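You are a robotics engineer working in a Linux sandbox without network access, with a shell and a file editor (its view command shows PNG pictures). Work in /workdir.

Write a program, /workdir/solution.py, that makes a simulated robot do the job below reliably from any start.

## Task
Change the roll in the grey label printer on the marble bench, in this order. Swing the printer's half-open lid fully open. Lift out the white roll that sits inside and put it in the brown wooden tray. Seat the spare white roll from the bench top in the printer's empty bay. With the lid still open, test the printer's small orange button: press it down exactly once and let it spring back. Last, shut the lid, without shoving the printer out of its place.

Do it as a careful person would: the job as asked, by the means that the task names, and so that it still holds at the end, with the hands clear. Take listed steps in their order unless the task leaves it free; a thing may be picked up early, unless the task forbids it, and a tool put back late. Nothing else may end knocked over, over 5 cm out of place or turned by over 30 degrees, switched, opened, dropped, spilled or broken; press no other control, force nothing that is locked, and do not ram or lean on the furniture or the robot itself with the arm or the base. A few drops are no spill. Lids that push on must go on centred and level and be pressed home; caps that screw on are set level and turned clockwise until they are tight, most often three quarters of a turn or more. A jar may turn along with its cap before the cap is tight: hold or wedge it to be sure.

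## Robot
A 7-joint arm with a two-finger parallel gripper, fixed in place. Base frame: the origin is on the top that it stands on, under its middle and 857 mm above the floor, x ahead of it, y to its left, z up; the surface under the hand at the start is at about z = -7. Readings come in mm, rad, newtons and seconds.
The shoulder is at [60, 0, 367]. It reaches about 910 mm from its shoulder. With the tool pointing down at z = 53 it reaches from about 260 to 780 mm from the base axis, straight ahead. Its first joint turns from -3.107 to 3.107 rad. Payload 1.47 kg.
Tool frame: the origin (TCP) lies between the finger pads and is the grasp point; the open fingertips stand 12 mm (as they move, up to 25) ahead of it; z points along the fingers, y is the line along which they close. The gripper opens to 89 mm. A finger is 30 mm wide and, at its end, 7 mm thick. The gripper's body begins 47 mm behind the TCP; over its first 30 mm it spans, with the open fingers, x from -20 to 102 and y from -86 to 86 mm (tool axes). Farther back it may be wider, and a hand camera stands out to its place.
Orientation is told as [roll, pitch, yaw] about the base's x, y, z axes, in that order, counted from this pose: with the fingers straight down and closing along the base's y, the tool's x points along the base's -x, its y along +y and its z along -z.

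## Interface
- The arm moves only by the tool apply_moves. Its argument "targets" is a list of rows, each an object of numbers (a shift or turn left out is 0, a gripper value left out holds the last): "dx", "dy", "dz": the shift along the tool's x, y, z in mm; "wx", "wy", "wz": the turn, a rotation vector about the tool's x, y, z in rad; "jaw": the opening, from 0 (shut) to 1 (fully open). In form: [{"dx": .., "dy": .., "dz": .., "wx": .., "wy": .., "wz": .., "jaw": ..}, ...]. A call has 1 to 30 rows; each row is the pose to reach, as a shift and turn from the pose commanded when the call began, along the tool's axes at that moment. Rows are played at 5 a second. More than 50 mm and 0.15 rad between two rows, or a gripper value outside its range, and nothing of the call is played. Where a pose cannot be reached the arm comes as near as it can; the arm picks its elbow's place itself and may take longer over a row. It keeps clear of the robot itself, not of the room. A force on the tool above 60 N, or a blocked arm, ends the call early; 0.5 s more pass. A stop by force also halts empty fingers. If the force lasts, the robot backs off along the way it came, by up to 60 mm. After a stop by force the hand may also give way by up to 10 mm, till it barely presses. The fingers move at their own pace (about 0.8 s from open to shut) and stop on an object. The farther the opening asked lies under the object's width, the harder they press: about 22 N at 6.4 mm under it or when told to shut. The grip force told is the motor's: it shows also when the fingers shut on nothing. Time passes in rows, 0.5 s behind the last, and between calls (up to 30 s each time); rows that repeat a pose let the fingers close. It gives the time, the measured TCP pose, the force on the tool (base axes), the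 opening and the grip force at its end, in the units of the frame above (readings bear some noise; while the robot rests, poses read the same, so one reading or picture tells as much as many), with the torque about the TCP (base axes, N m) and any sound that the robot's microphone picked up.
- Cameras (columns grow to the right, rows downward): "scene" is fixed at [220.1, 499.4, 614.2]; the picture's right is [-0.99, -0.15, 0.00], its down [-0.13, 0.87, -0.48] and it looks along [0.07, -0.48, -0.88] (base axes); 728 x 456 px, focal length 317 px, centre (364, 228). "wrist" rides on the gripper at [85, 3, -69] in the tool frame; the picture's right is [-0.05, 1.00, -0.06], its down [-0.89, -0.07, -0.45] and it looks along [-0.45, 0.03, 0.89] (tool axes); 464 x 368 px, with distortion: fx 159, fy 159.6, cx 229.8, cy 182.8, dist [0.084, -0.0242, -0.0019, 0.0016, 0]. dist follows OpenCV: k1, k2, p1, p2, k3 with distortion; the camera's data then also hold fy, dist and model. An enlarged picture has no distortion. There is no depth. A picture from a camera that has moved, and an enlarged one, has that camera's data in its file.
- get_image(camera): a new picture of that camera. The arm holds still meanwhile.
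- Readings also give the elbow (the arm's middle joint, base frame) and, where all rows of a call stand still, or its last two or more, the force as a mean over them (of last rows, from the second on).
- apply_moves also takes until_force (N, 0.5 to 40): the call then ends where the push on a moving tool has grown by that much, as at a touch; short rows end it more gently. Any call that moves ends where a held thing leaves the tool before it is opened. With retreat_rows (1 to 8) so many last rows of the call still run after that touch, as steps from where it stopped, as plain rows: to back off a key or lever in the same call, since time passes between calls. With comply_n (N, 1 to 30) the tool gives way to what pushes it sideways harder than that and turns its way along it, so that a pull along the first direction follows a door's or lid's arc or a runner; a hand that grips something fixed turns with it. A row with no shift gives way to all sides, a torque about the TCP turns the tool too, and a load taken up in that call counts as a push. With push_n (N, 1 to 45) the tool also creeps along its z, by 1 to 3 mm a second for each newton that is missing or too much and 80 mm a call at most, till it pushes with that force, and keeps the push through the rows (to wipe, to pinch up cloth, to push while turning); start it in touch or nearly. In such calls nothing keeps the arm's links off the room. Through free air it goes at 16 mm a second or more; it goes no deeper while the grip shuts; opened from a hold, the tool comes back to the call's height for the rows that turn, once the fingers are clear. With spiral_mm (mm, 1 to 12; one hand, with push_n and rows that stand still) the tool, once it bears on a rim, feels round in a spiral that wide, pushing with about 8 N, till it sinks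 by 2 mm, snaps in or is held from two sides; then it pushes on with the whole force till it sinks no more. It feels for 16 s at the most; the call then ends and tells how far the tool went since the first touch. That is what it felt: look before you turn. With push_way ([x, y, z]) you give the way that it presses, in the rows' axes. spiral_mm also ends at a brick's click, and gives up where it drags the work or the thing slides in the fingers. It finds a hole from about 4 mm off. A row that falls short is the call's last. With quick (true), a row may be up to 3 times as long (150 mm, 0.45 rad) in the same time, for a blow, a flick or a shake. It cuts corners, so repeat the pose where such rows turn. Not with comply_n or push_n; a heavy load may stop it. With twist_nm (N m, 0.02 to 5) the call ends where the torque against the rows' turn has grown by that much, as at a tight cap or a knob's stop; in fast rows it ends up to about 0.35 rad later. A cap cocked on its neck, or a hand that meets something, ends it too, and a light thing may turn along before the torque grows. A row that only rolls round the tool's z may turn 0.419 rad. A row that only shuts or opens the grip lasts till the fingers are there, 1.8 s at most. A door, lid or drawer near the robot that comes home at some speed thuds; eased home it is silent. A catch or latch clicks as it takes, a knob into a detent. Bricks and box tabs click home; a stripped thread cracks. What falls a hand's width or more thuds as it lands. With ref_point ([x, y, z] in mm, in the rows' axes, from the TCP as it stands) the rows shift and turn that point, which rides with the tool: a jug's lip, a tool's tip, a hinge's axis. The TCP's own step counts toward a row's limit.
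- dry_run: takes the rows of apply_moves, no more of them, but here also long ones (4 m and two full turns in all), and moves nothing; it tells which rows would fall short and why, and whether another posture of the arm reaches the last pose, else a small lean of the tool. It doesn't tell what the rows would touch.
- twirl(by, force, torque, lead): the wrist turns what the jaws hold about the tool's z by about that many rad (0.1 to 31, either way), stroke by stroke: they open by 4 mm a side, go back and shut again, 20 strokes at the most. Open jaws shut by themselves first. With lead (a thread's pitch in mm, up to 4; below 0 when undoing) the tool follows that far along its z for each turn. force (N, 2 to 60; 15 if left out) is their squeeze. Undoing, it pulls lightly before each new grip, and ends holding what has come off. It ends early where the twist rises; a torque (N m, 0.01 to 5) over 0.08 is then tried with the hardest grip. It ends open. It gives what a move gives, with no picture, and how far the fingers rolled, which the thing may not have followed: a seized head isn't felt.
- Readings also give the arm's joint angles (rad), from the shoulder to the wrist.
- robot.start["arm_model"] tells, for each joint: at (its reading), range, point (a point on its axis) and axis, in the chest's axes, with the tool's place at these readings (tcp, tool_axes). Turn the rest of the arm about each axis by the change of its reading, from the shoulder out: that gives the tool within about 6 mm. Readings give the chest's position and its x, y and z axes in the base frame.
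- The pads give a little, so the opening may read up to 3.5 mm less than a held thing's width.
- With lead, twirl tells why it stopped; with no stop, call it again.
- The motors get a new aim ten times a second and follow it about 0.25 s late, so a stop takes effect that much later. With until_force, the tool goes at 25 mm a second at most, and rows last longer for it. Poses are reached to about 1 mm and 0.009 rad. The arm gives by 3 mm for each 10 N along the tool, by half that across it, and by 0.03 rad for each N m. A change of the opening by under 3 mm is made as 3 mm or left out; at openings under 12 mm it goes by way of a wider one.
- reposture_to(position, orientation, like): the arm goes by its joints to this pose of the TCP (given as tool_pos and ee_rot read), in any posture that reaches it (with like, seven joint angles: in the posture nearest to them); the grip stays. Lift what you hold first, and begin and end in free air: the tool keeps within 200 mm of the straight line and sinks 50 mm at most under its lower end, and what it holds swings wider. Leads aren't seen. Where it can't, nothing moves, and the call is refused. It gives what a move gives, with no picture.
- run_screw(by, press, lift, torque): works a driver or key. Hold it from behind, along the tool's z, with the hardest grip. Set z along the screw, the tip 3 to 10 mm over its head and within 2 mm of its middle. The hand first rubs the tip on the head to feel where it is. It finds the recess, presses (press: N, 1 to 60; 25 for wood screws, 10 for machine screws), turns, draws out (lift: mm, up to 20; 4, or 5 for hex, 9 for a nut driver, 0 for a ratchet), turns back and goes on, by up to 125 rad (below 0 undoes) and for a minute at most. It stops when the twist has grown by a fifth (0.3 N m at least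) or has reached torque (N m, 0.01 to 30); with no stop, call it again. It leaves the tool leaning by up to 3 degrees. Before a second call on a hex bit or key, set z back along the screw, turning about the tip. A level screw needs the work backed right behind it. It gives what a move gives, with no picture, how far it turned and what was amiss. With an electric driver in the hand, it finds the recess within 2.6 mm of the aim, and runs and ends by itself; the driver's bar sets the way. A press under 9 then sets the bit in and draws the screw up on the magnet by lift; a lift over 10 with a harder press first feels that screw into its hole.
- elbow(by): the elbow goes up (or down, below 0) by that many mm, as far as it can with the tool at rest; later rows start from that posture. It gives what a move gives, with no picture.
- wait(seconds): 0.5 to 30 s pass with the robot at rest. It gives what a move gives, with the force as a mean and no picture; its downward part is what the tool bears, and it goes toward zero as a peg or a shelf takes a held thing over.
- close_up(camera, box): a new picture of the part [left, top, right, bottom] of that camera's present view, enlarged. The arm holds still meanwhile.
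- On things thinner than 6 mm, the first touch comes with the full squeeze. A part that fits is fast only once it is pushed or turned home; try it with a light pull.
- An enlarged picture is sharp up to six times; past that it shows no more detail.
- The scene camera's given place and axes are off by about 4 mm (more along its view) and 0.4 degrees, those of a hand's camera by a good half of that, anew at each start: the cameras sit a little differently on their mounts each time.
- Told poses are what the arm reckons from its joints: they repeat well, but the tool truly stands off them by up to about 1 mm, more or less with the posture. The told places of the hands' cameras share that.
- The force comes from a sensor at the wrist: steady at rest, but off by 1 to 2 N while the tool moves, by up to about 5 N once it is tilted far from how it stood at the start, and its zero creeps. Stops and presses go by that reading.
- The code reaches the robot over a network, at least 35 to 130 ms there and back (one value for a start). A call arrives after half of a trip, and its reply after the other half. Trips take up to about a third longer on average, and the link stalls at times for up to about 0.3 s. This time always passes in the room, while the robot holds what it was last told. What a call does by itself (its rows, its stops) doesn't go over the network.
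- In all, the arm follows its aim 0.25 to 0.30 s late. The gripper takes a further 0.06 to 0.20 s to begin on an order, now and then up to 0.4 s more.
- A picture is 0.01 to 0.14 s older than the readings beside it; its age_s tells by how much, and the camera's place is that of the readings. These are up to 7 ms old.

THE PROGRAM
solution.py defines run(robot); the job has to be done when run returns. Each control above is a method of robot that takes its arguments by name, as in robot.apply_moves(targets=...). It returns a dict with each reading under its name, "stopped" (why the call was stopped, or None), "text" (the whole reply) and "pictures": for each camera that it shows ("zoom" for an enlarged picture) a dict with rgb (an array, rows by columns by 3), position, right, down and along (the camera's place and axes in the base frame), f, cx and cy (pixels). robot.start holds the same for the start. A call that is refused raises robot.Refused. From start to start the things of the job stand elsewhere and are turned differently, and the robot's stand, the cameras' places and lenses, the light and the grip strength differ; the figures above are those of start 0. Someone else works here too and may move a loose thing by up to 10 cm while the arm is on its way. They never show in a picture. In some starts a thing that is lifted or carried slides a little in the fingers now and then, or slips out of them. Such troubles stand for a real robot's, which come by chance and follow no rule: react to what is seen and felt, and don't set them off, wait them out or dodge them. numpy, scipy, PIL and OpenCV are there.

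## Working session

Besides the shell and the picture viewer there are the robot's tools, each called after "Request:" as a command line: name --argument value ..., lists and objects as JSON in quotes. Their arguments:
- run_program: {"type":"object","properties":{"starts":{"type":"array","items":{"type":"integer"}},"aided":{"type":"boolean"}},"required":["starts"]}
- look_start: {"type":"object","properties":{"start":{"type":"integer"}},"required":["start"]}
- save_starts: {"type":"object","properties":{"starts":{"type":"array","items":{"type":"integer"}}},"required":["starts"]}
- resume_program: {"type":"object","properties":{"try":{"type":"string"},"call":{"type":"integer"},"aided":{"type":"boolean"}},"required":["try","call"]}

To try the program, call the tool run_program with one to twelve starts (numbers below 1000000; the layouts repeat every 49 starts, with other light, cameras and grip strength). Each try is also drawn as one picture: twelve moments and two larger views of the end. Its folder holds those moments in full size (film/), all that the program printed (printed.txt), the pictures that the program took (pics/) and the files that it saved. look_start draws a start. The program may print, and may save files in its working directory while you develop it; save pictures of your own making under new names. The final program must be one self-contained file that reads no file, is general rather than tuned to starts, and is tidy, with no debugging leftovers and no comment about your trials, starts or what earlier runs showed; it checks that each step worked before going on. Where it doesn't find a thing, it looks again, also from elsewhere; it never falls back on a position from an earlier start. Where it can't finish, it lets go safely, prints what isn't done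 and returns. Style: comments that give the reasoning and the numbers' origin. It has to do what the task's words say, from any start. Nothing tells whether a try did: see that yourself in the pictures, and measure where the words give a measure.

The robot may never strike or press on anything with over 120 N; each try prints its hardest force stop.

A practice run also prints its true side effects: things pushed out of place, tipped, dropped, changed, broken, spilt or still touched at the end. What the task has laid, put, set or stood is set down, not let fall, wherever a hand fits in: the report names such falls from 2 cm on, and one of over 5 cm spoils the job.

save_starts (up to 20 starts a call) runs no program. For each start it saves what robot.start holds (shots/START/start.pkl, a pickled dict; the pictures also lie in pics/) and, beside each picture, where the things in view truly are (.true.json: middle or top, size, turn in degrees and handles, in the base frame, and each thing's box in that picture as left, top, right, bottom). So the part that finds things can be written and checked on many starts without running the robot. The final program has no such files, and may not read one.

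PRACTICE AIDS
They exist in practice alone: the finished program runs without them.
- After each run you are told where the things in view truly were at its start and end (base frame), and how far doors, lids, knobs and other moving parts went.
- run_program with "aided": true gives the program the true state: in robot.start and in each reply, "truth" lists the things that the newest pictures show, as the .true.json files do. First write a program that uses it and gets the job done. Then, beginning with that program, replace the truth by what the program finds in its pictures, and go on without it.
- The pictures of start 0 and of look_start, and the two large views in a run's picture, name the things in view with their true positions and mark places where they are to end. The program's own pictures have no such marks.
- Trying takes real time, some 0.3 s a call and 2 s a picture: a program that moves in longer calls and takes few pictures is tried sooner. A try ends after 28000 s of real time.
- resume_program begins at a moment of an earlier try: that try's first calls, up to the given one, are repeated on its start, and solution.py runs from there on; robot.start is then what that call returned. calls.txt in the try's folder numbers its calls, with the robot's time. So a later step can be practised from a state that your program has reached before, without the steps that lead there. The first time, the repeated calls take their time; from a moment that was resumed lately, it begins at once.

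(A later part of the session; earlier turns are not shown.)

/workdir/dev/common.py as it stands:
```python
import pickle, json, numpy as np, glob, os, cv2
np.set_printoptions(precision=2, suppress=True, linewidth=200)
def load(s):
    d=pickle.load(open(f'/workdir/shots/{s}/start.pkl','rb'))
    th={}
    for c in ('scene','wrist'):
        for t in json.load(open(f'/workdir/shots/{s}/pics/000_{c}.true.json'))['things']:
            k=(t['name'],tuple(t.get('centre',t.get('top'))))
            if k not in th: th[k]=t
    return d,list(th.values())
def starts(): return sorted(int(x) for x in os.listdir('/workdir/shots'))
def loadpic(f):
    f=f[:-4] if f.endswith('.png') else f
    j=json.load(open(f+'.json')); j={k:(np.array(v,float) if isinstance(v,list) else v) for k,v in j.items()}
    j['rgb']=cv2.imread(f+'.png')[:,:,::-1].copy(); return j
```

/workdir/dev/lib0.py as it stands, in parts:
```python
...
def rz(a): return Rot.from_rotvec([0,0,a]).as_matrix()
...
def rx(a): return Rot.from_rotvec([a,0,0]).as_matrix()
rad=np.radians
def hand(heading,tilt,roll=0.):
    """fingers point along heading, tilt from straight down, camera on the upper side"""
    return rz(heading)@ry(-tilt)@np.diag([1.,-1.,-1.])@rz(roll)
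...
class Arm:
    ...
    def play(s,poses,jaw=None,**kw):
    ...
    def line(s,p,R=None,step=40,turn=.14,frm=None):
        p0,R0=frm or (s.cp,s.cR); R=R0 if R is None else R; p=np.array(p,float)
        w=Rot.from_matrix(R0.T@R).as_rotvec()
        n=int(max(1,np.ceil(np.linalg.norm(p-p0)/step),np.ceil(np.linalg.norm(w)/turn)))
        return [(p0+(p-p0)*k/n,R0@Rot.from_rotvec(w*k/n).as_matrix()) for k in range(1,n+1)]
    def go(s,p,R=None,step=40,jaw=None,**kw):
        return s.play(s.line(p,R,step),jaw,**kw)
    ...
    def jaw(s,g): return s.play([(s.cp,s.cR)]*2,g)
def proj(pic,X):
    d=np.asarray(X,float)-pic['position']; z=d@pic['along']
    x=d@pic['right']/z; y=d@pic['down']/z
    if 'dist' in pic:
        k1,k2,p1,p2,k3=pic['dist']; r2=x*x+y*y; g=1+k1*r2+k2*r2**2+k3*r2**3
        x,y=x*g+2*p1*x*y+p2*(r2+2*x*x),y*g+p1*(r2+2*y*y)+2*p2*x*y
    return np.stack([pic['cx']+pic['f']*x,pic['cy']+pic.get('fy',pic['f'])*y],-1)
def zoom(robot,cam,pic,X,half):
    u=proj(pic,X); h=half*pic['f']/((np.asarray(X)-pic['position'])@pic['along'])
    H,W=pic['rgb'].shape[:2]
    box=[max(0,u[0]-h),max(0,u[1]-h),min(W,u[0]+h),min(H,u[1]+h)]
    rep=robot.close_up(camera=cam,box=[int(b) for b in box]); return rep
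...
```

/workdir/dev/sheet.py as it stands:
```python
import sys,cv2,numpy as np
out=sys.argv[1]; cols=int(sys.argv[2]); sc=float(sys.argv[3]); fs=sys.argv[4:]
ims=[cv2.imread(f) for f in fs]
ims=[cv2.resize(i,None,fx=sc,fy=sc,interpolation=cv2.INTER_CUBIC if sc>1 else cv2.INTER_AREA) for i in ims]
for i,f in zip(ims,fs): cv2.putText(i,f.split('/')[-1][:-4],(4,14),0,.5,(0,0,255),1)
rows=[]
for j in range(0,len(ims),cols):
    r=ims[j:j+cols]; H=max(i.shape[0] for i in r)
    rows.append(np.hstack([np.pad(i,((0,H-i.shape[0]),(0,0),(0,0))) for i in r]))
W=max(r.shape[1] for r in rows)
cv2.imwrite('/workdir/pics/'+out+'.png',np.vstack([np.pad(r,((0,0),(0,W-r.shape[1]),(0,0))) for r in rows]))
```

View /workdir/pics/a1.png

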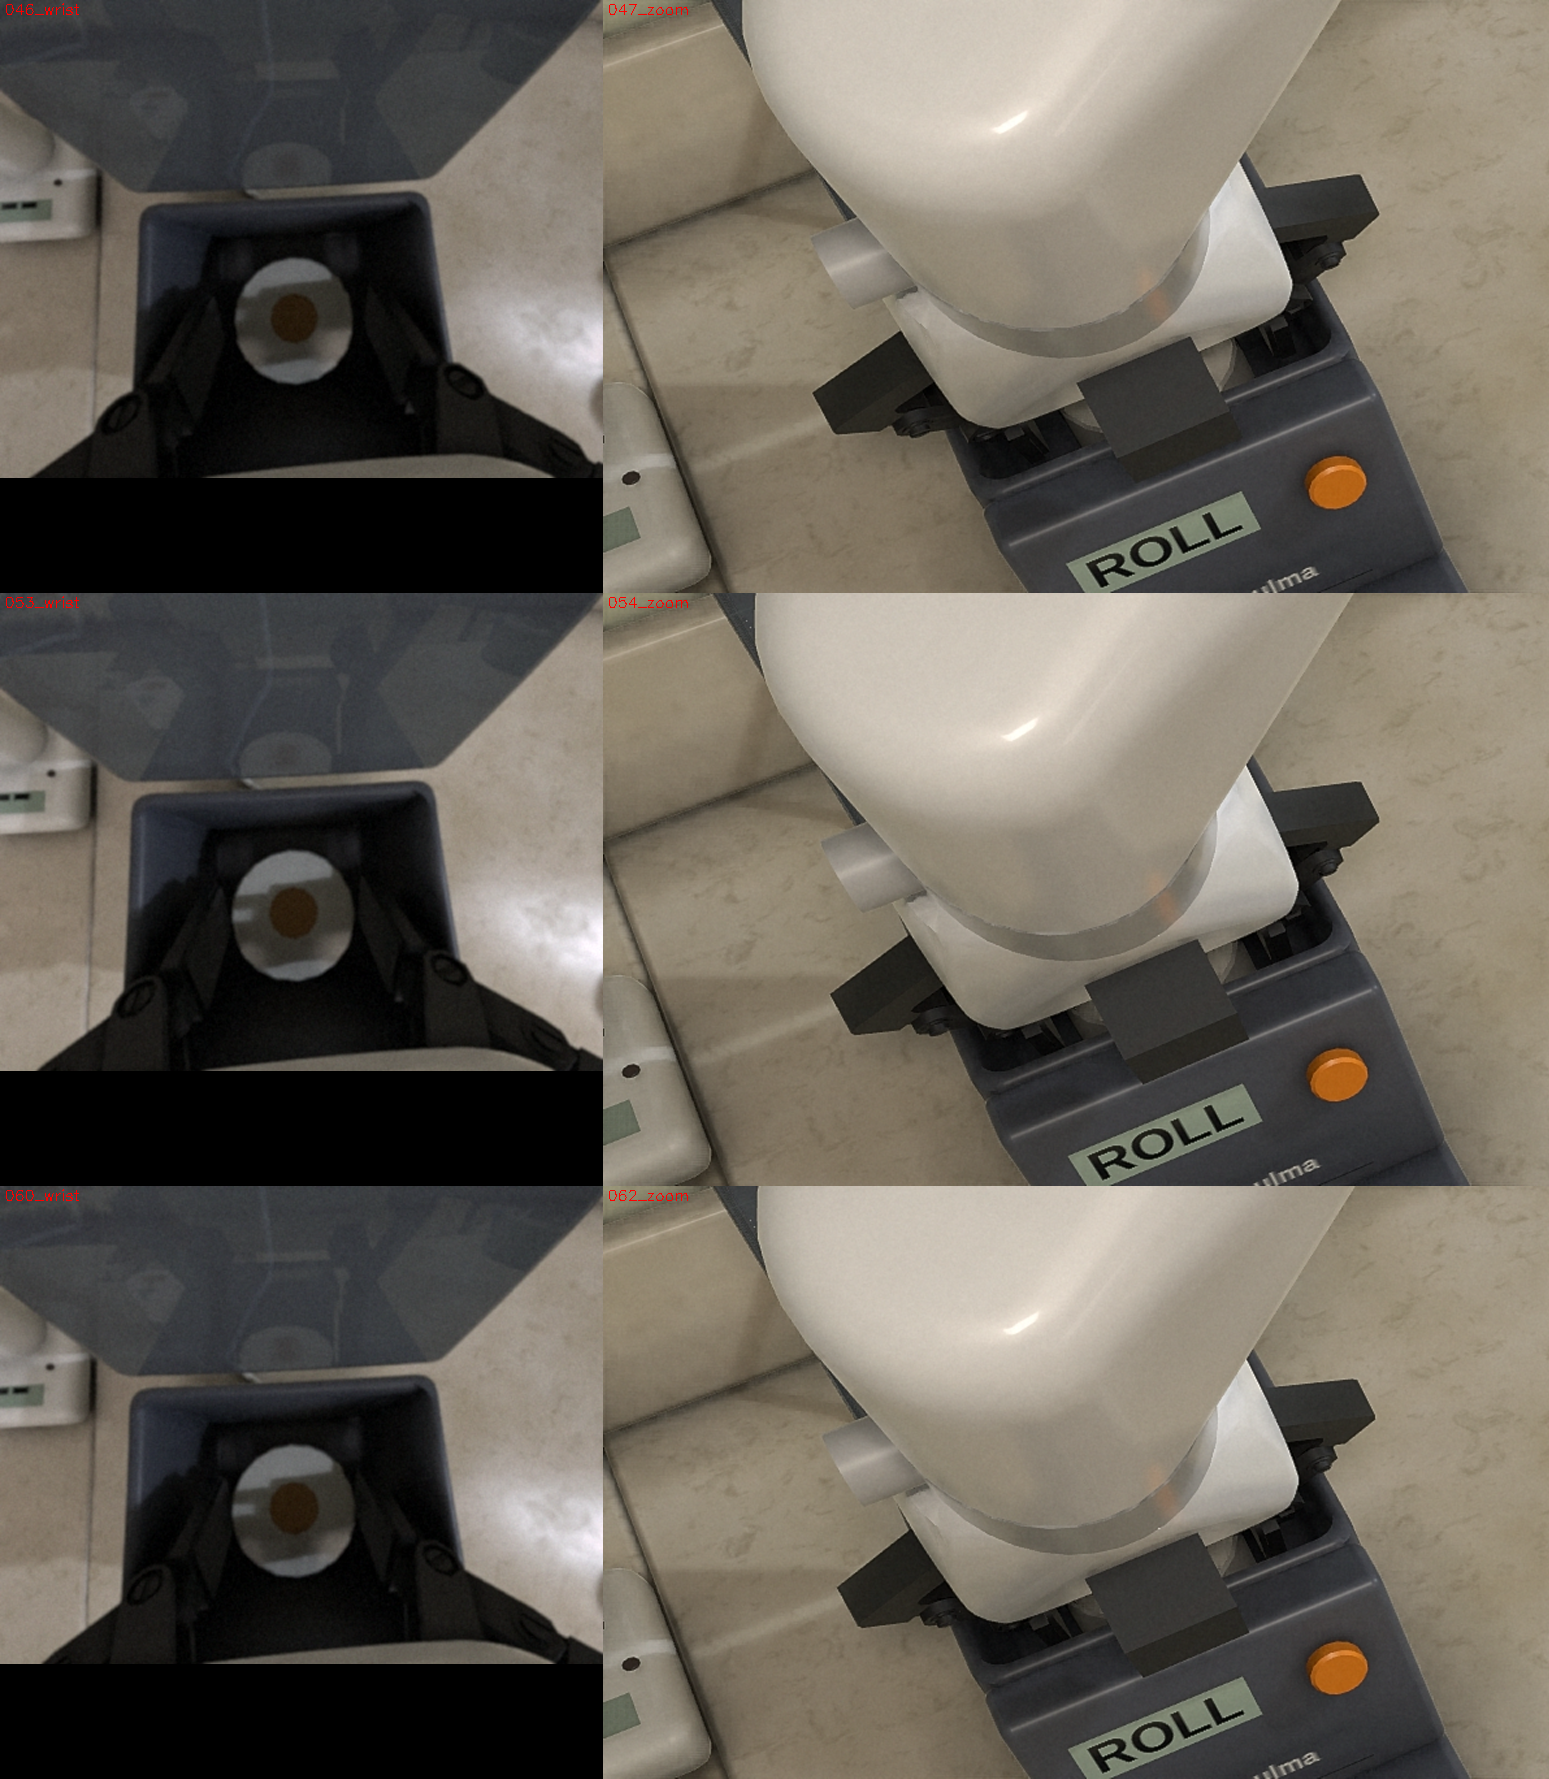

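```bash
cd /workdir; cat > dev/e3.py <<'E'
def run(robot):
    a=Arm(robot); rep=robot.get_image(camera='wrist'); rep=robot.get_image(camera='scene'); sc=rep['pictures']['scene']
    o,yaw=np.array([651.,-3,-7]),rad(39); Rp=rz(yaw); P=lambda x,y,z:o+Rp@np.array([x,y,z],float)
    def log(t): print(t,'tcp',Rp.T@(a.p-o),'err',Rp.T@(a.p-a.cp),'F',Rp.T@np.array(a.rep.get('mean force',a.F)),'gap',a.gap,a.rep['finger_force'],[ (t['now'],t.get('pivot')) for t in a.rep.get('truth',[]) if 'now' in t and 'print' in t['name']],[(t['centre'],t['tilt']) for t in a.rep.get('truth',[]) if t['name']=='label roll'][:1])
    h=yaw-np.pi/2
    def still(n=4): a.play([(a.cp,a.cR)]*n)
    a.jaw(71); still(); log('empty')
    a.go(P(0,61,84),step=5,until_force=3); still(); log('down')
    a.jaw(50); log('grip'); robot.get_image(camera='wrist')
    a.go(P(0,61,175),step=15); still(); log('up'); robot.get_image(camera='wrist')
    a.go(P(0,61,70),step=4,until_force=3); log('seat')
    a.jaw(70); log('open')
    a.go(P(0,61,160)); a.go(P(-36,190,160),jaw=0)
    R=hand(h,rad(45)); corner=R@np.array([15,0,25.])
    a.go(P(-36,160,75)-corner,R); robot.get_image(camera='wrist')
    a.go(P(-36,141,75)-corner,R,step=5); robot.get_image(camera='wrist')
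    for y in np.arange(140,130,-.75):
        a.go(P(-36,y,75)-corner); still(); log('btn %.2f'%y)
    w=robot.get_image(camera='wrist')['pictures']['wrist']; zoom(robot,'wrist',w,P(-36,137,75),35)
    a.go(P(-36,160,75)-corner); log('off')
    a.go(P(0,170,270)); R=hand(h,rad(35)); corner=R@np.array([-15,0,25.])
    L=lambda ang,r,t:P(0,0,102)+Rp@rx(rad(ang))@np.array([0,r,t])
    a.go(P(0,-75,245)-corner,R); log('above'); robot.get_image(camera='wrist'); robot.get_image(camera='scene')
    def pt(an):
        t=max(12,8+(127-108)*np.tan(rad(an-55)))
        return L(an,108,t)-corner
    a.go(pt(110),step=10); log('behind')
    for an in [105,100,90,80,70,60,50,40,30,20,15,10,7,5,4,3,2,1,0,-1,-2]:
        a.go(pt(an),step=6); still(); log('lid %d'%an)
    a.go(P(0,200,220)); log('end'); w=robot.get_image(camera='wrist')['pictures']['wrist']; zoom(robot,'wrist',w,P(0,90,90),100)
E
cat dev/lib0.py dev/e3.py > solution.py
```

```text
(no output)
```

Request:
resume_program --try "005_start0" --call 52 --aided true

```text
start 0: the program ran to its end; ended at 188 s after 101 calls; force stops 0; side effects: none; picture: runs/006_start0/film.png
truly, at the start (base frame, mm): label printer lid middle [628.0, 25.0, 142.0], turned to 47.3 degrees (shut 0.0, open 105.0); label roll middle [614.0, 42.0, 44.0], turned -141.0 degrees; amenity tray top [493.0, 483.0, -1.0], turned -152.0 degrees; label roll middle [619.0, 280.0, 18.0], turned 30.0 degrees; print button middle [536.0, 79.0, 68.0], slid to -0.0 (shut 0.0, open 3.0)
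truly, at the end (base frame, mm): label printer lid middle [615.0, 41.0, 102.0], turned to -0.0 degrees (shut 0.0, open 105.0); amenity tray top [493.0, 483.0, -1.0], turned -152.0 degrees; label roll middle [619.0, 280.0, 18.0], turned 30.0 degrees; print button middle [539.0, 78.0, 68.0], slid to -0.0 (shut 0.0, open 3.0); label printer middle [591.0, 71.0, 43.0], turned -141.0 degrees; label printer cord middle [726.0, -66.0, 39.0]; wrapped jasmine soap middle [333.0, -49.0, 2.0], turned -136.0 degrees; toothbrush charger middle [833.0, 82.0, 24.0], turned -141.0 degrees; amenity tray middle [493.0, 483.0, 5.0], turned -152.0 degrees; steriliser box start button middle [884.0, 265.0, 28.0], slid to -0.0 (shut 0.0, open 3.0); toothbrush charger plug middle [903.0, -42.0, 163.0], turned -141.0 degrees; mini shampoo bottle middle [302.0, -158.0, 36.0], turned 169.0 degrees; toothbrush charger cord middle [896.0, -8.0, 30.0]; toothbrush middle [840.0, 395.0, 1.0], turned -142.0 degrees
truly, parts that move: label printer lid turns from 0 (shut) to 105 (open) degrees: 47.3 at the start, -0 to 105 on the way, -0 at the end; print button slides from 0 (shut) to 3 (open) mm: -0 at the start, -0 to 3 on the way, -0 at the end; steriliser box start button slides from 0 (shut) to 3 (open) mm: -0 at the start, -0 to -0 on the way, -0 at the end; steriliser box lid turns from 0 (shut) to 105 (open) degrees: -0 at the start, -0 to -0 on the way, -0 at the end; spares drawer slides from 0 (shut) to 336 (open) mm: 0 at the start, 0 to 0 on the way, 0 at the end
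.0, 44.0], 0)]
   >> ['hardest press of base, trunk or arm so far: 48 N', 'stops so far: 2']
   >> ['hardest press of base, trunk or arm so far: 48 N', 'stops so far: 2']
lid 4 tcp [ -0.03 108.5  150.5 ] err [-0.03 -0.46 -0.09] F [-2.23 -0.48 -0.15] gap 0.0 18.0 [(3.5, [651.0, -4.0, 95.0]), (-0.0, None)] [([617.0, 40.0, 44.0], 0)]
   >> ['hardest press of base, trunk or arm so far: 48 N', 'stops so far: 2']
   >> ['hardest press of base, trunk or arm so far: 48 N', 'stops so far: 2']
lid 3 tcp [ -0.04 109.28 148.6 ] err [-0.04  0.   -0.12] F [-1.73 -0.34 -0.12] gap 0.0 17.4 [(2.4, [651.0, -4.0, 95.0]), (-0.0, None)] [([617.0, 40.0, 44.0], 0)]
   >> ['hardest press of base, trunk or arm so far: 48 N', 'stops so far: 2']
   >> ['hardest press of base, trunk or arm so far: 48 N', 'stops so far: 2']
lid 2 tcp [  0.17 109.37 148.1 ] err [ 0.17 -0.2   1.26] F [-1.96 -0.7   1.62] gap 0.0 15.6 [(2.2, [651.0, -4.0, 95.0]), (-0.0, None)] [([617.0, 40.0, 44.0], 0)]
   >> ['hardest press of base, trunk or arm so far: 48 N', 'stops so far: 2']
   >> ['hardest press of base, trunk or arm so far: 48 N', 'stops so far: 2']
lid 1 tcp [  0.21 109.59 146.9 ] err [ 0.21 -0.24  1.93] F [-3.36 -0.13  4.42] gap 0.0 16.4 [(1.7, [651.0, -4.0, 95.0]), (-0.0, None)] [([617.0, 40.0, 44.0], 0)]
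   >> ['heard: click', 'hardest press of base, trunk or arm so far: 48 N', 'stops so far: 2']
   >> ['hardest press of base, trunk or arm so far: 48 N', 'stops so far: 2']
lid 0 tcp [  0.2  109.73 144.9 ] err [ 0.2  -0.32  1.82] F [-3.24 -0.9   4.52] gap 0.0 16.2 [(0.6, [651.0, -4.0, 95.0]), (-0.0, None)] [([617.0, 40.0, 44.0], 0)]
   >> ['hardest press of base, trunk or arm so far: 48 N', 'stops so far: 2']
   >> ['hardest press of base, trunk or arm so far: 48 N', 'stops so far: 2']
lid -1 tcp [  0.03 109.99 143.7 ] err [ 0.03 -0.25  2.5 ] F [-4.3  -0.46  6.54] gap 0.0 16.2 [(-0.0, [651.0, -4.0, 95.0]), (-0.0, None)] [([617.0, 40.0, 44.0], 0)]
   >> ['hardest press of base, trunk or arm so far: 48 N', 'stops so far: 2']
   >> ['hardest press of base, trunk or arm so far: 48 N', 'stops so far: 2']
lid -2 tcp [  0.11 109.93 143.7 ] err [ 0.11 -0.47  4.39] F [-5.44  0.02  9.06] gap 0.0 16.3 [(-0.0, [651.0, -4.0, 95.0]), (-0.0, None)] [([617.0, 40.0, 44.0], 0)]
   >> ['hardest press of base, trunk or arm so far: 48 N', 'stops so far: 2']
end tcp [ -0.41 200.03 219.2 ] err [-0.41  0.03 -0.8 ] F [-1.83 -0.83 -1.6 ] gap 0.0 17.2 [(-0.0, [651.0, -4.0, 95.0]), (-0.0, None)] [([617.0, 40.0, 44.0], 0)]
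```

```bash
cd /workdir/runs/006_start0; grep -v ">> \['hardest" printed.txt | cut -c1-260 | head -50; ls pics | grep png | tr '\n' ' '; cd pics; python3 /workdir/dev/sheet.py a1 3 1 $(ls *.png | tail -n 10)
```

```text
empty tcp [ -1.07  62.24 124.9 ] err [ 0.   0.  -0.2] F [-1.47 -0.4  -1.13] gap 71.3 0.0 [(105.0, [650.0, -3.0, 95.0]), (-0.0, None)] [([615.0, 41.0, 44.0], 0)]
down tcp [ 0.17 60.6  83.8 ] err [ 0.17 -0.4  -0.2 ] F [-1.26 -0.41 -0.82] gap 71.3 0.0 [(105.0, [650.0, -3.0, 95.0]), (-0.0, None)] [([615.0, 41.0, 44.0], 0)]
grip tcp [ 0.24 60.67 83.9 ] err [ 0.24 -0.33 -0.1 ] F [-1.22 -0.33 -0.68] gap 60.0 19.8 [(105.0, [650.0, -3.0, 95.0]), (-0.0, None)] [([616.0, 41.0, 44.0], 0)]
up tcp [ -0.17  61.13 175.2 ] err [-0.17  0.13  0.2 ] F [-1.67 -0.37 -1.68] gap 60.0 19.1 [(105.0, [650.0, -3.0, 95.0]), (-0.0, None)] [([615.0, 41.0, 136.0], 0)]
   >> ["stopped in row 6: the force on the tool changed by as much as was asked; the commanded pose now lies on the row's line, as far along as the tool got"]
STOP stopped in row 6: the force on the tool changed by as much as was asked; the commanded pose now lies on the row's line, as far along as the tool got
seat tcp [ 0.05 60.44 83.8 ] err [0. 0. 0.] F [-1.34 -0.07 -1.  ] gap 60.0 19.6 [(105.0, [650.0, -3.0, 95.0]), (-0.0, None)] [([616.0, 40.0, 44.0], 0)]
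open tcp [-0.02 60.36 83.8 ] err [-0.06 -0.08  0.  ] F [-1.36 -0.15 -0.89] gap 69.9 0.0 [(105.0, [650.0, -3.0, 95.0]), (-0.0, None)] [([616.0, 40.0, 44.0], 0)]
btn 140.00 tcp [-36.7  168.56  81.8 ] err [-0.7   0.28 -0.27] F [-2.25 -0.76 -1.31] gap 0.0 17.4 [(105.0, [650.0, -3.0, 95.0]), (-0.0, None)] [([616.0, 40.0, 44.0], 0)]
btn 139.25 tcp [-36.7  168.56  81.8 ] err [-0.7   1.03 -0.27] F [-2.26 -0.78 -1.29] gap 0.0 17.4 [(105.0, [650.0, -3.0, 95.0]), (-0.0, None)] [([616.0, 40.0, 44.0], 0)]
btn 138.50 tcp [-36.33 167.11  81.9 ] err [-0.33  0.32 -0.17] F [-2.07 -0.65 -1.66] gap 0.0 17.0 [(105.0, [650.0, -3.0, 95.0]), (-0.0, None)] [([616.0, 40.0, 44.0], 0)]
btn 137.75 tcp [-36.33 167.11  81.9 ] err [-0.33  1.07 -0.17] F [-2.06 -0.69 -1.68] gap 0.0 17.3 [(105.0, [650.0, -3.0, 95.0]), (-0.0, None)] [([616.0, 40.0, 44.0], 0)]
btn 137.00 tcp [-35.86 165.95  82.  ] err [ 0.14  0.66 -0.07] F [-2.25 -0.88 -1.11] gap 0.0 17.3 [(105.0, [650.0, -3.0, 95.0]), (-0.0, None)] [([616.0, 40.0, 44.0], 0)]
btn 136.25 tcp [-36.33 165.04  82.  ] err [-0.33  0.51 -0.07] F [-1.79 -0.11 -1.1 ] gap 0.0 16.4 [(105.0, [650.0, -3.0, 95.0]), (0.4, None)] [([616.0, 40.0, 44.0], 0)]
btn 135.50 tcp [-36.33 165.04  82.  ] err [-0.33  1.26 -0.07] F [-1.88 -0.1  -1.09] gap 0.0 16.2 [(105.0, [650.0, -3.0, 95.0]), (0.4, None)] [([616.0, 40.0, 44.0], 0)]
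btn 134.75 tcp [-36.28 163.84  82.  ] err [-0.28  0.81 -0.07] F [-2.9   0.66 -1.4 ] gap 0.0 16.2 [(105.0, [650.0, -3.0, 95.0]), (1.4, None)] [([616.0, 40.0, 44.0], 0)]
   >> ['heard: click']
btn 134.00 tcp [-36.65 163.38  82.2 ] err [-0.65  1.09  0.13] F [-1.49  0.83 -1.36] gap 0.0 16.2 [(105.0, [650.0, -3.0, 95.0]), (1.9, None)] [([616.0, 40.0, 44.0], 0)]
btn 133.25 tcp [-36.5  162.61  82.  ] err [-0.5   1.07 -0.07] F [-2.91  0.97 -1.31] gap 0.0 16.0 [(105.0, [650.0, -3.0, 95.0]), (2.8, None)] [([616.0, 40.0, 44.0], 0)]
btn 132.50 tcp [-36.5  162.61  82.  ] err [-0.5   1.82 -0.07] F [-2.94  0.94 -1.45] gap 0.0 15.9 [(105.0, [650.0, -3.0, 95.0]), (2.8, None)] [([616.0, 40.0, 44.0], 0)]
btn 131.75 tcp [-36.32 162.2   82.  ] err [-0.32  2.17 -0.07] F [-3.22  1.71 -1.25] gap 0.0 15.9 [(105.0, [650.0, -3.0, 95.0]), (3.0, None)] [([616.0, 40.0, 44.0], 0)]
btn 131.00 tcp [-36.18 161.58  82.2 ] err [-0.18  2.29  0.13] F [-2.82  2.65 -1.41] gap 0.0 15.7 [(105.0, [651.0, -3.0, 95.0]), (3.0, None)] [([616.0, 40.0, 44.0], 0)]
btn 130.25 tcp [-36.12 161.01  82.2 ] err [-0.12  2.48  0.13] F [-2.93  2.72 -1.35] gap 0.0 16.1 [(105.0, [651.0, -4.0, 95.0]), (3.0, None)] [([617.0, 40.0, 44.0], 0)]
off tcp [-36.93 188.3   82.6 ] err [-0.93  0.02  0.53] F [-1.77 -0.11 -1.9 ] gap 0.0 17.7 [(105.0, [651.0, -4.0, 95.0]), (-0.0, None)] [([617.0, 40.0, 44.0], 0)]
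above tcp [ -0.24 -72.76 274.  ] err [-0.24  0.19 -0.08] F [-1.75 -0.9  -0.7 ] gap 0.0 17.6 [(105.0, [651.0, -4.0, 95.0]), (-0.0, None)] [([617.0, 40.0, 44.0], 0)]
   >> ['the forearm leant on something, up to 62 N', 'hardest press of base, trunk or arm so far: 48 N', 'stops so far: 1', 'stopped in row 4: the arm was blocked (forearm on something outside); the commanded pose is now the measured one']
STOP stopped in row 4: the arm was blocked (forearm on something outside); the commanded pose is now the measured one
behind tcp [  5.01 -74.06 274.  ] err [0. 0. 0.] F [-2.14 -0.58 -0.8 ] gap 0.0 17.4 [(105.0, [651.0, -4.0, 95.0]), (-0.0, None)] [([617.0, 40.0, 44.0], 0)]
   >> ['the forearm leant on something, up to 37 N', 'hardest press of base, trunk or arm so far: 48 N', 'stops so far: 2', 'stopped in row 5: the arm was blocked; the commanded pose is now the measured one']
STOP stopped in row 5: the arm was blocked; the commanded pose is now the measured one
lid 105 tcp [  7.03 -54.08 266.5 ] err [ 0.08 -0.06  0.1 ] F [-2.01 -0.53 -0.98] gap 0.0 17.4 [(105.0, [651.0, -4.0, 95.0]), (-0.0, None)] [([617.0, 40.0, 44.0], 0)]
lid 100 tcp [  1.04 -46.39 239.1 ] err [ 1.04 -3.1   6.35] F [-0.83 -4.28  6.62] gap 0.0 16.4 [(104.8, [651.0, -4.0, 95.0]), (-0.0, None)] [([617.0, 40.0, 44.0], 0)]
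lid 90 tcp [ -0.27 -19.72 239.9 ] err [-0.27 -0.47  0.82] F [-1.03 -1.56  0.53] gap 0.0 15.7 [(90.1, [651.0, -4.0, 95.0]), (-0.0, None)] [([617.0, 40.0, 44.0], 0)]
lid 80 tcp [ -0.3    4.23 240.1 ] err [-0.3   0.03 -0.27] F [-1.58 -1.01 -1.07] gap 0.0 17.2 [(79.5, [651.0, -4.0, 95.0]), (-0.0, None)] [([617.0, 40.0, 44.0], 0)]
lid 70 tcp [ -0.06  26.94 237.2 ] err [-0.06  0.25  0.15] F [-2.16 -1.12 -0.7 ] gap 0.0 17.3 [(69.3, [651.0, -4.0, 95.0]), (-0.0, None)] [([617.0, 40.0, 44.0], 0)]
lid 60 tcp [ -0.07  45.35 230.4 ] err [-0.07 -0.31 -0.21] F [-2.   -0.89 -0.85] gap 0.0 17.4 [(59.1, [651.0, -4.0, 95.0]), (-0.0, None)] [([617.0, 40.0, 44.0], 0)]
lid 50 tcp [  0.01  62.14 221.5 ] err [ 0.01 -0.14 -0.03] F [-1.7  -0.76 -1.22] gap 0.0 17.0 [(49.2, [651.0, -4.0, 95.0]), (-0.0, None)] [([617.0, 40.0, 44.0], 0)]
lid 40 tcp [ -0.06  77.   209.9 ] err [-0.06 -0.08  0.2 ] F [-1.8  -1.18 -0.92] gap 0.0 17.6 [(39.4, [651.0, -4.0, 95.0]), (-0.0, None)] [([617.0, 40.0, 44.0], 0)]
lid 30 tcp [ -0.52  89.46 195.5 ] err [-0.52 -0.12  0.03] F [-1.95 -0.85 -1.18] gap 0.0 17.6 [(29.4, [651.0, -4.0, 95.0]), (-0.0, None)] [([617.0, 40.0, 44.0], 0)]
lid 20 tcp [  0.06  99.55 179.2 ] err [ 0.06  0.11 -0.1 ] F [-1.95 -0.97 -0.55] gap 0.0 17.4 [(19.4, [651.0, -4.0, 95.0]), (-0.0, None)] [([617.0, 40.0, 44.0], 0)]
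lid 15 tcp [ -0.36 102.84 170.9 ] err [-0.36 -0.42  0.27] F [-1.89 -0.51 -1.22] gap 0.0 17.2 [(14.6, [651.0, -4.0, 95.0]), (-0.0, None)] [([617.0, 40.0, 44.0], 0)]
lid 10 tcp [  0.26 106.46 161.3 ] err [ 0.26  0.14 -0.35] F [-1.7  -0.63 -0.93] gap 0.0 17.5 [(9.2, [651.0, -4.0, 95.0]), (-0.0, None)] [([617.0, 40.0, 44.0], 0)]
lid 7 tcp [ -0.08 107.64 156.2 ] err [-0.08 -0.15  0.05] F [-1.68 -0.49 -1.03] gap 0.0 17.0 [(6.5, [651.0, -4.0, 95.0]), (-0.0, None)] [([617.0, 40.0, 44.0], 0)]
lid 5 tcp [  0.   108.21 152.4 ] err [ 0.   -0.38 -0.05] F [-1.46 -0.75 -0.27] gap 0.0 17.3 [(4.5, [651.0, -4.0, 95.0]), (-0.0, None)] [([617.0, 40.0, 44.0], 0)]
lid 4 tcp [ -0.03 108.5  150.5 ] err [-0.03 -0.46 -0.09] F [-2.23 -0.48 -0.15] gap 0.0 18.0 [(3.5, [651.0, -4.0, 95.0]), (-0.0, None)] [([617.0, 40.0, 44.0], 0)]
lid 3 tcp [ -0.04 109.28 148.6 ] err [-0.04  0.   -0.12] F [-1.73 -0.34 -0.12] gap 0.0 17.4 [(2.4, [651.0, -4.0, 95.0]), (-0.0, None)] [([617.0, 40.0, 44.0], 0)]
lid 2 tcp [  0.17 109.37 148.1 ] err [ 0.17 -0.2   1.26] F [-1.96 -0.7   1.62] gap 0.0 15.6 [(2.2, [651.0, -4.0, 95.0]), (-0.0, None)] [([617.0, 40.0, 44.0], 0)]
lid 1 tcp [  0.21 109.59 146.9 ] err [ 0.21 -0.24  1.93] F [-3.36 -0.13  4.42] gap 0.0 16.4 [(1.7, [651.0, -4.0, 95.0]), (-0.0, None)] [([617.0, 40.0, 44.0], 0)]
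   >> ['heard: click', 'hardest press of base, trunk or arm so far: 48 N', 'stops so far: 2']
lid 0 tcp [  0.2  109.73 144.9 ] err [ 0.2  -0.32  1.82] F [-3.24 -0.9   4.52] gap 0.0 16.2 [(0.6, [651.0, -4.0, 95.0]), (-0.0, None)] [([617.0, 40.0, 44.0], 0)]
065_wrist.png 066_scene.png 073_wrist.png 077_wrist.png 086_wrist.png 088_wrist.png 123_wrist.png 124_zoom.png 128_wrist.png 129_scene.png 180_wrist.png 181_zoom.png 
```

View /workdir/pics/a1.png

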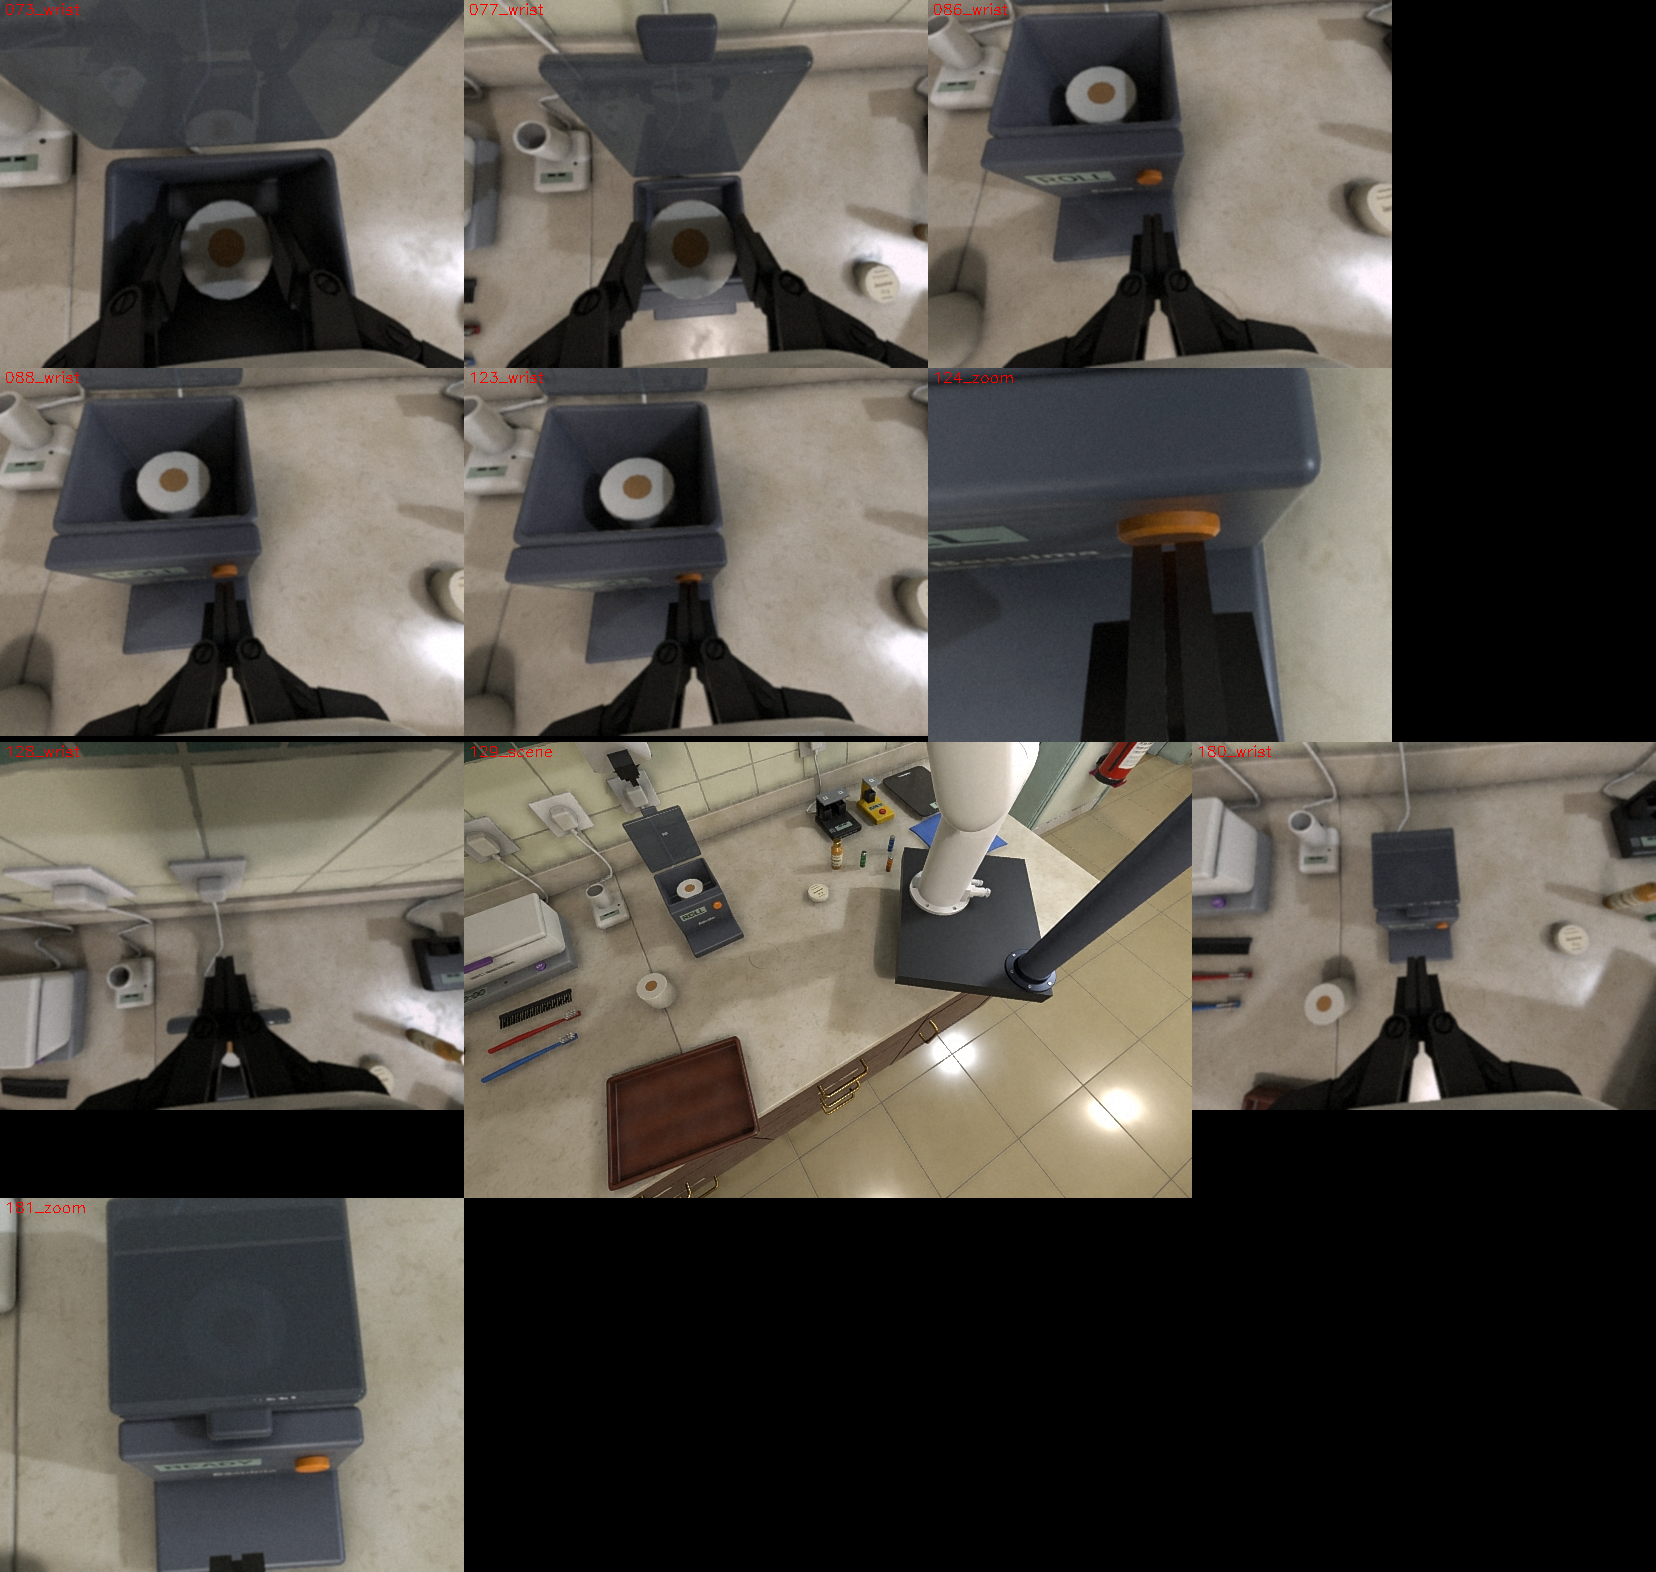

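```bash
cd /workdir/dev; cat >> common.py <<'E'
def trueP(th):
    lid=[t for t in th if t['name']=='label printer lid'][0]
    rolls=sorted([t for t in th if t['name']=='label roll'],key=lambda t:-t['centre'][2])
    y1=np.arctan2(lid['axis'][1],lid['axis'][0]); y2=np.radians(rolls[0]['yaw']+180); y2=(y2+np.pi)%(2*np.pi)-np.pi
    return np.array(lid['pivot'])-[0,0,102],(y1+y2)/2,lid['now']
def box(x0,x1,y0,y1,z0,z1):
    c=np.array([[x,y,z] for x in(x0,x1) for y in (y0,y1) for z in (z0,z1)],float)
    return [(c[i],c[j]) for i in range(8) for j in range(i) if bin(i^j).count('1')==1]
E
cat > ov2.py <<'E'
from common import *
from lib0 import proj,rz,rx
out=[]
for s in (1,2,13,34,10,27):
    d,th=load(s); o,yaw,_=trueP(th); pic=d['pictures']['scene']
    P=lambda X:o+np.asarray(X,float)@rz(yaw).T
    sc=1.3; im=cv2.resize(pic['rgb'][:,:,::-1],None,fx=sc,fy=sc,interpolation=cv2.INTER_CUBIC)
    E=[(P(a),P(b)) for a,b in box(-400,600,-214,-14,458,480)]+box(-200,150,-130,210,0,10)
    for a,b in E:
        p,q=[tuple(int(round(v*16)) for v in (proj(pic,x)+.5)*sc-.5) for x in(a,b)]
        cv2.line(im,p,q,(0,255,0),1,cv2.LINE_AA,4)
    out.append(im)
cv2.imwrite('/workdir/pics/a2.png',np.vstack([np.hstack(out[i:i+2]) for i in (0,2,4)]))
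E
python3 ov2.py
```

```text
(no output)
```

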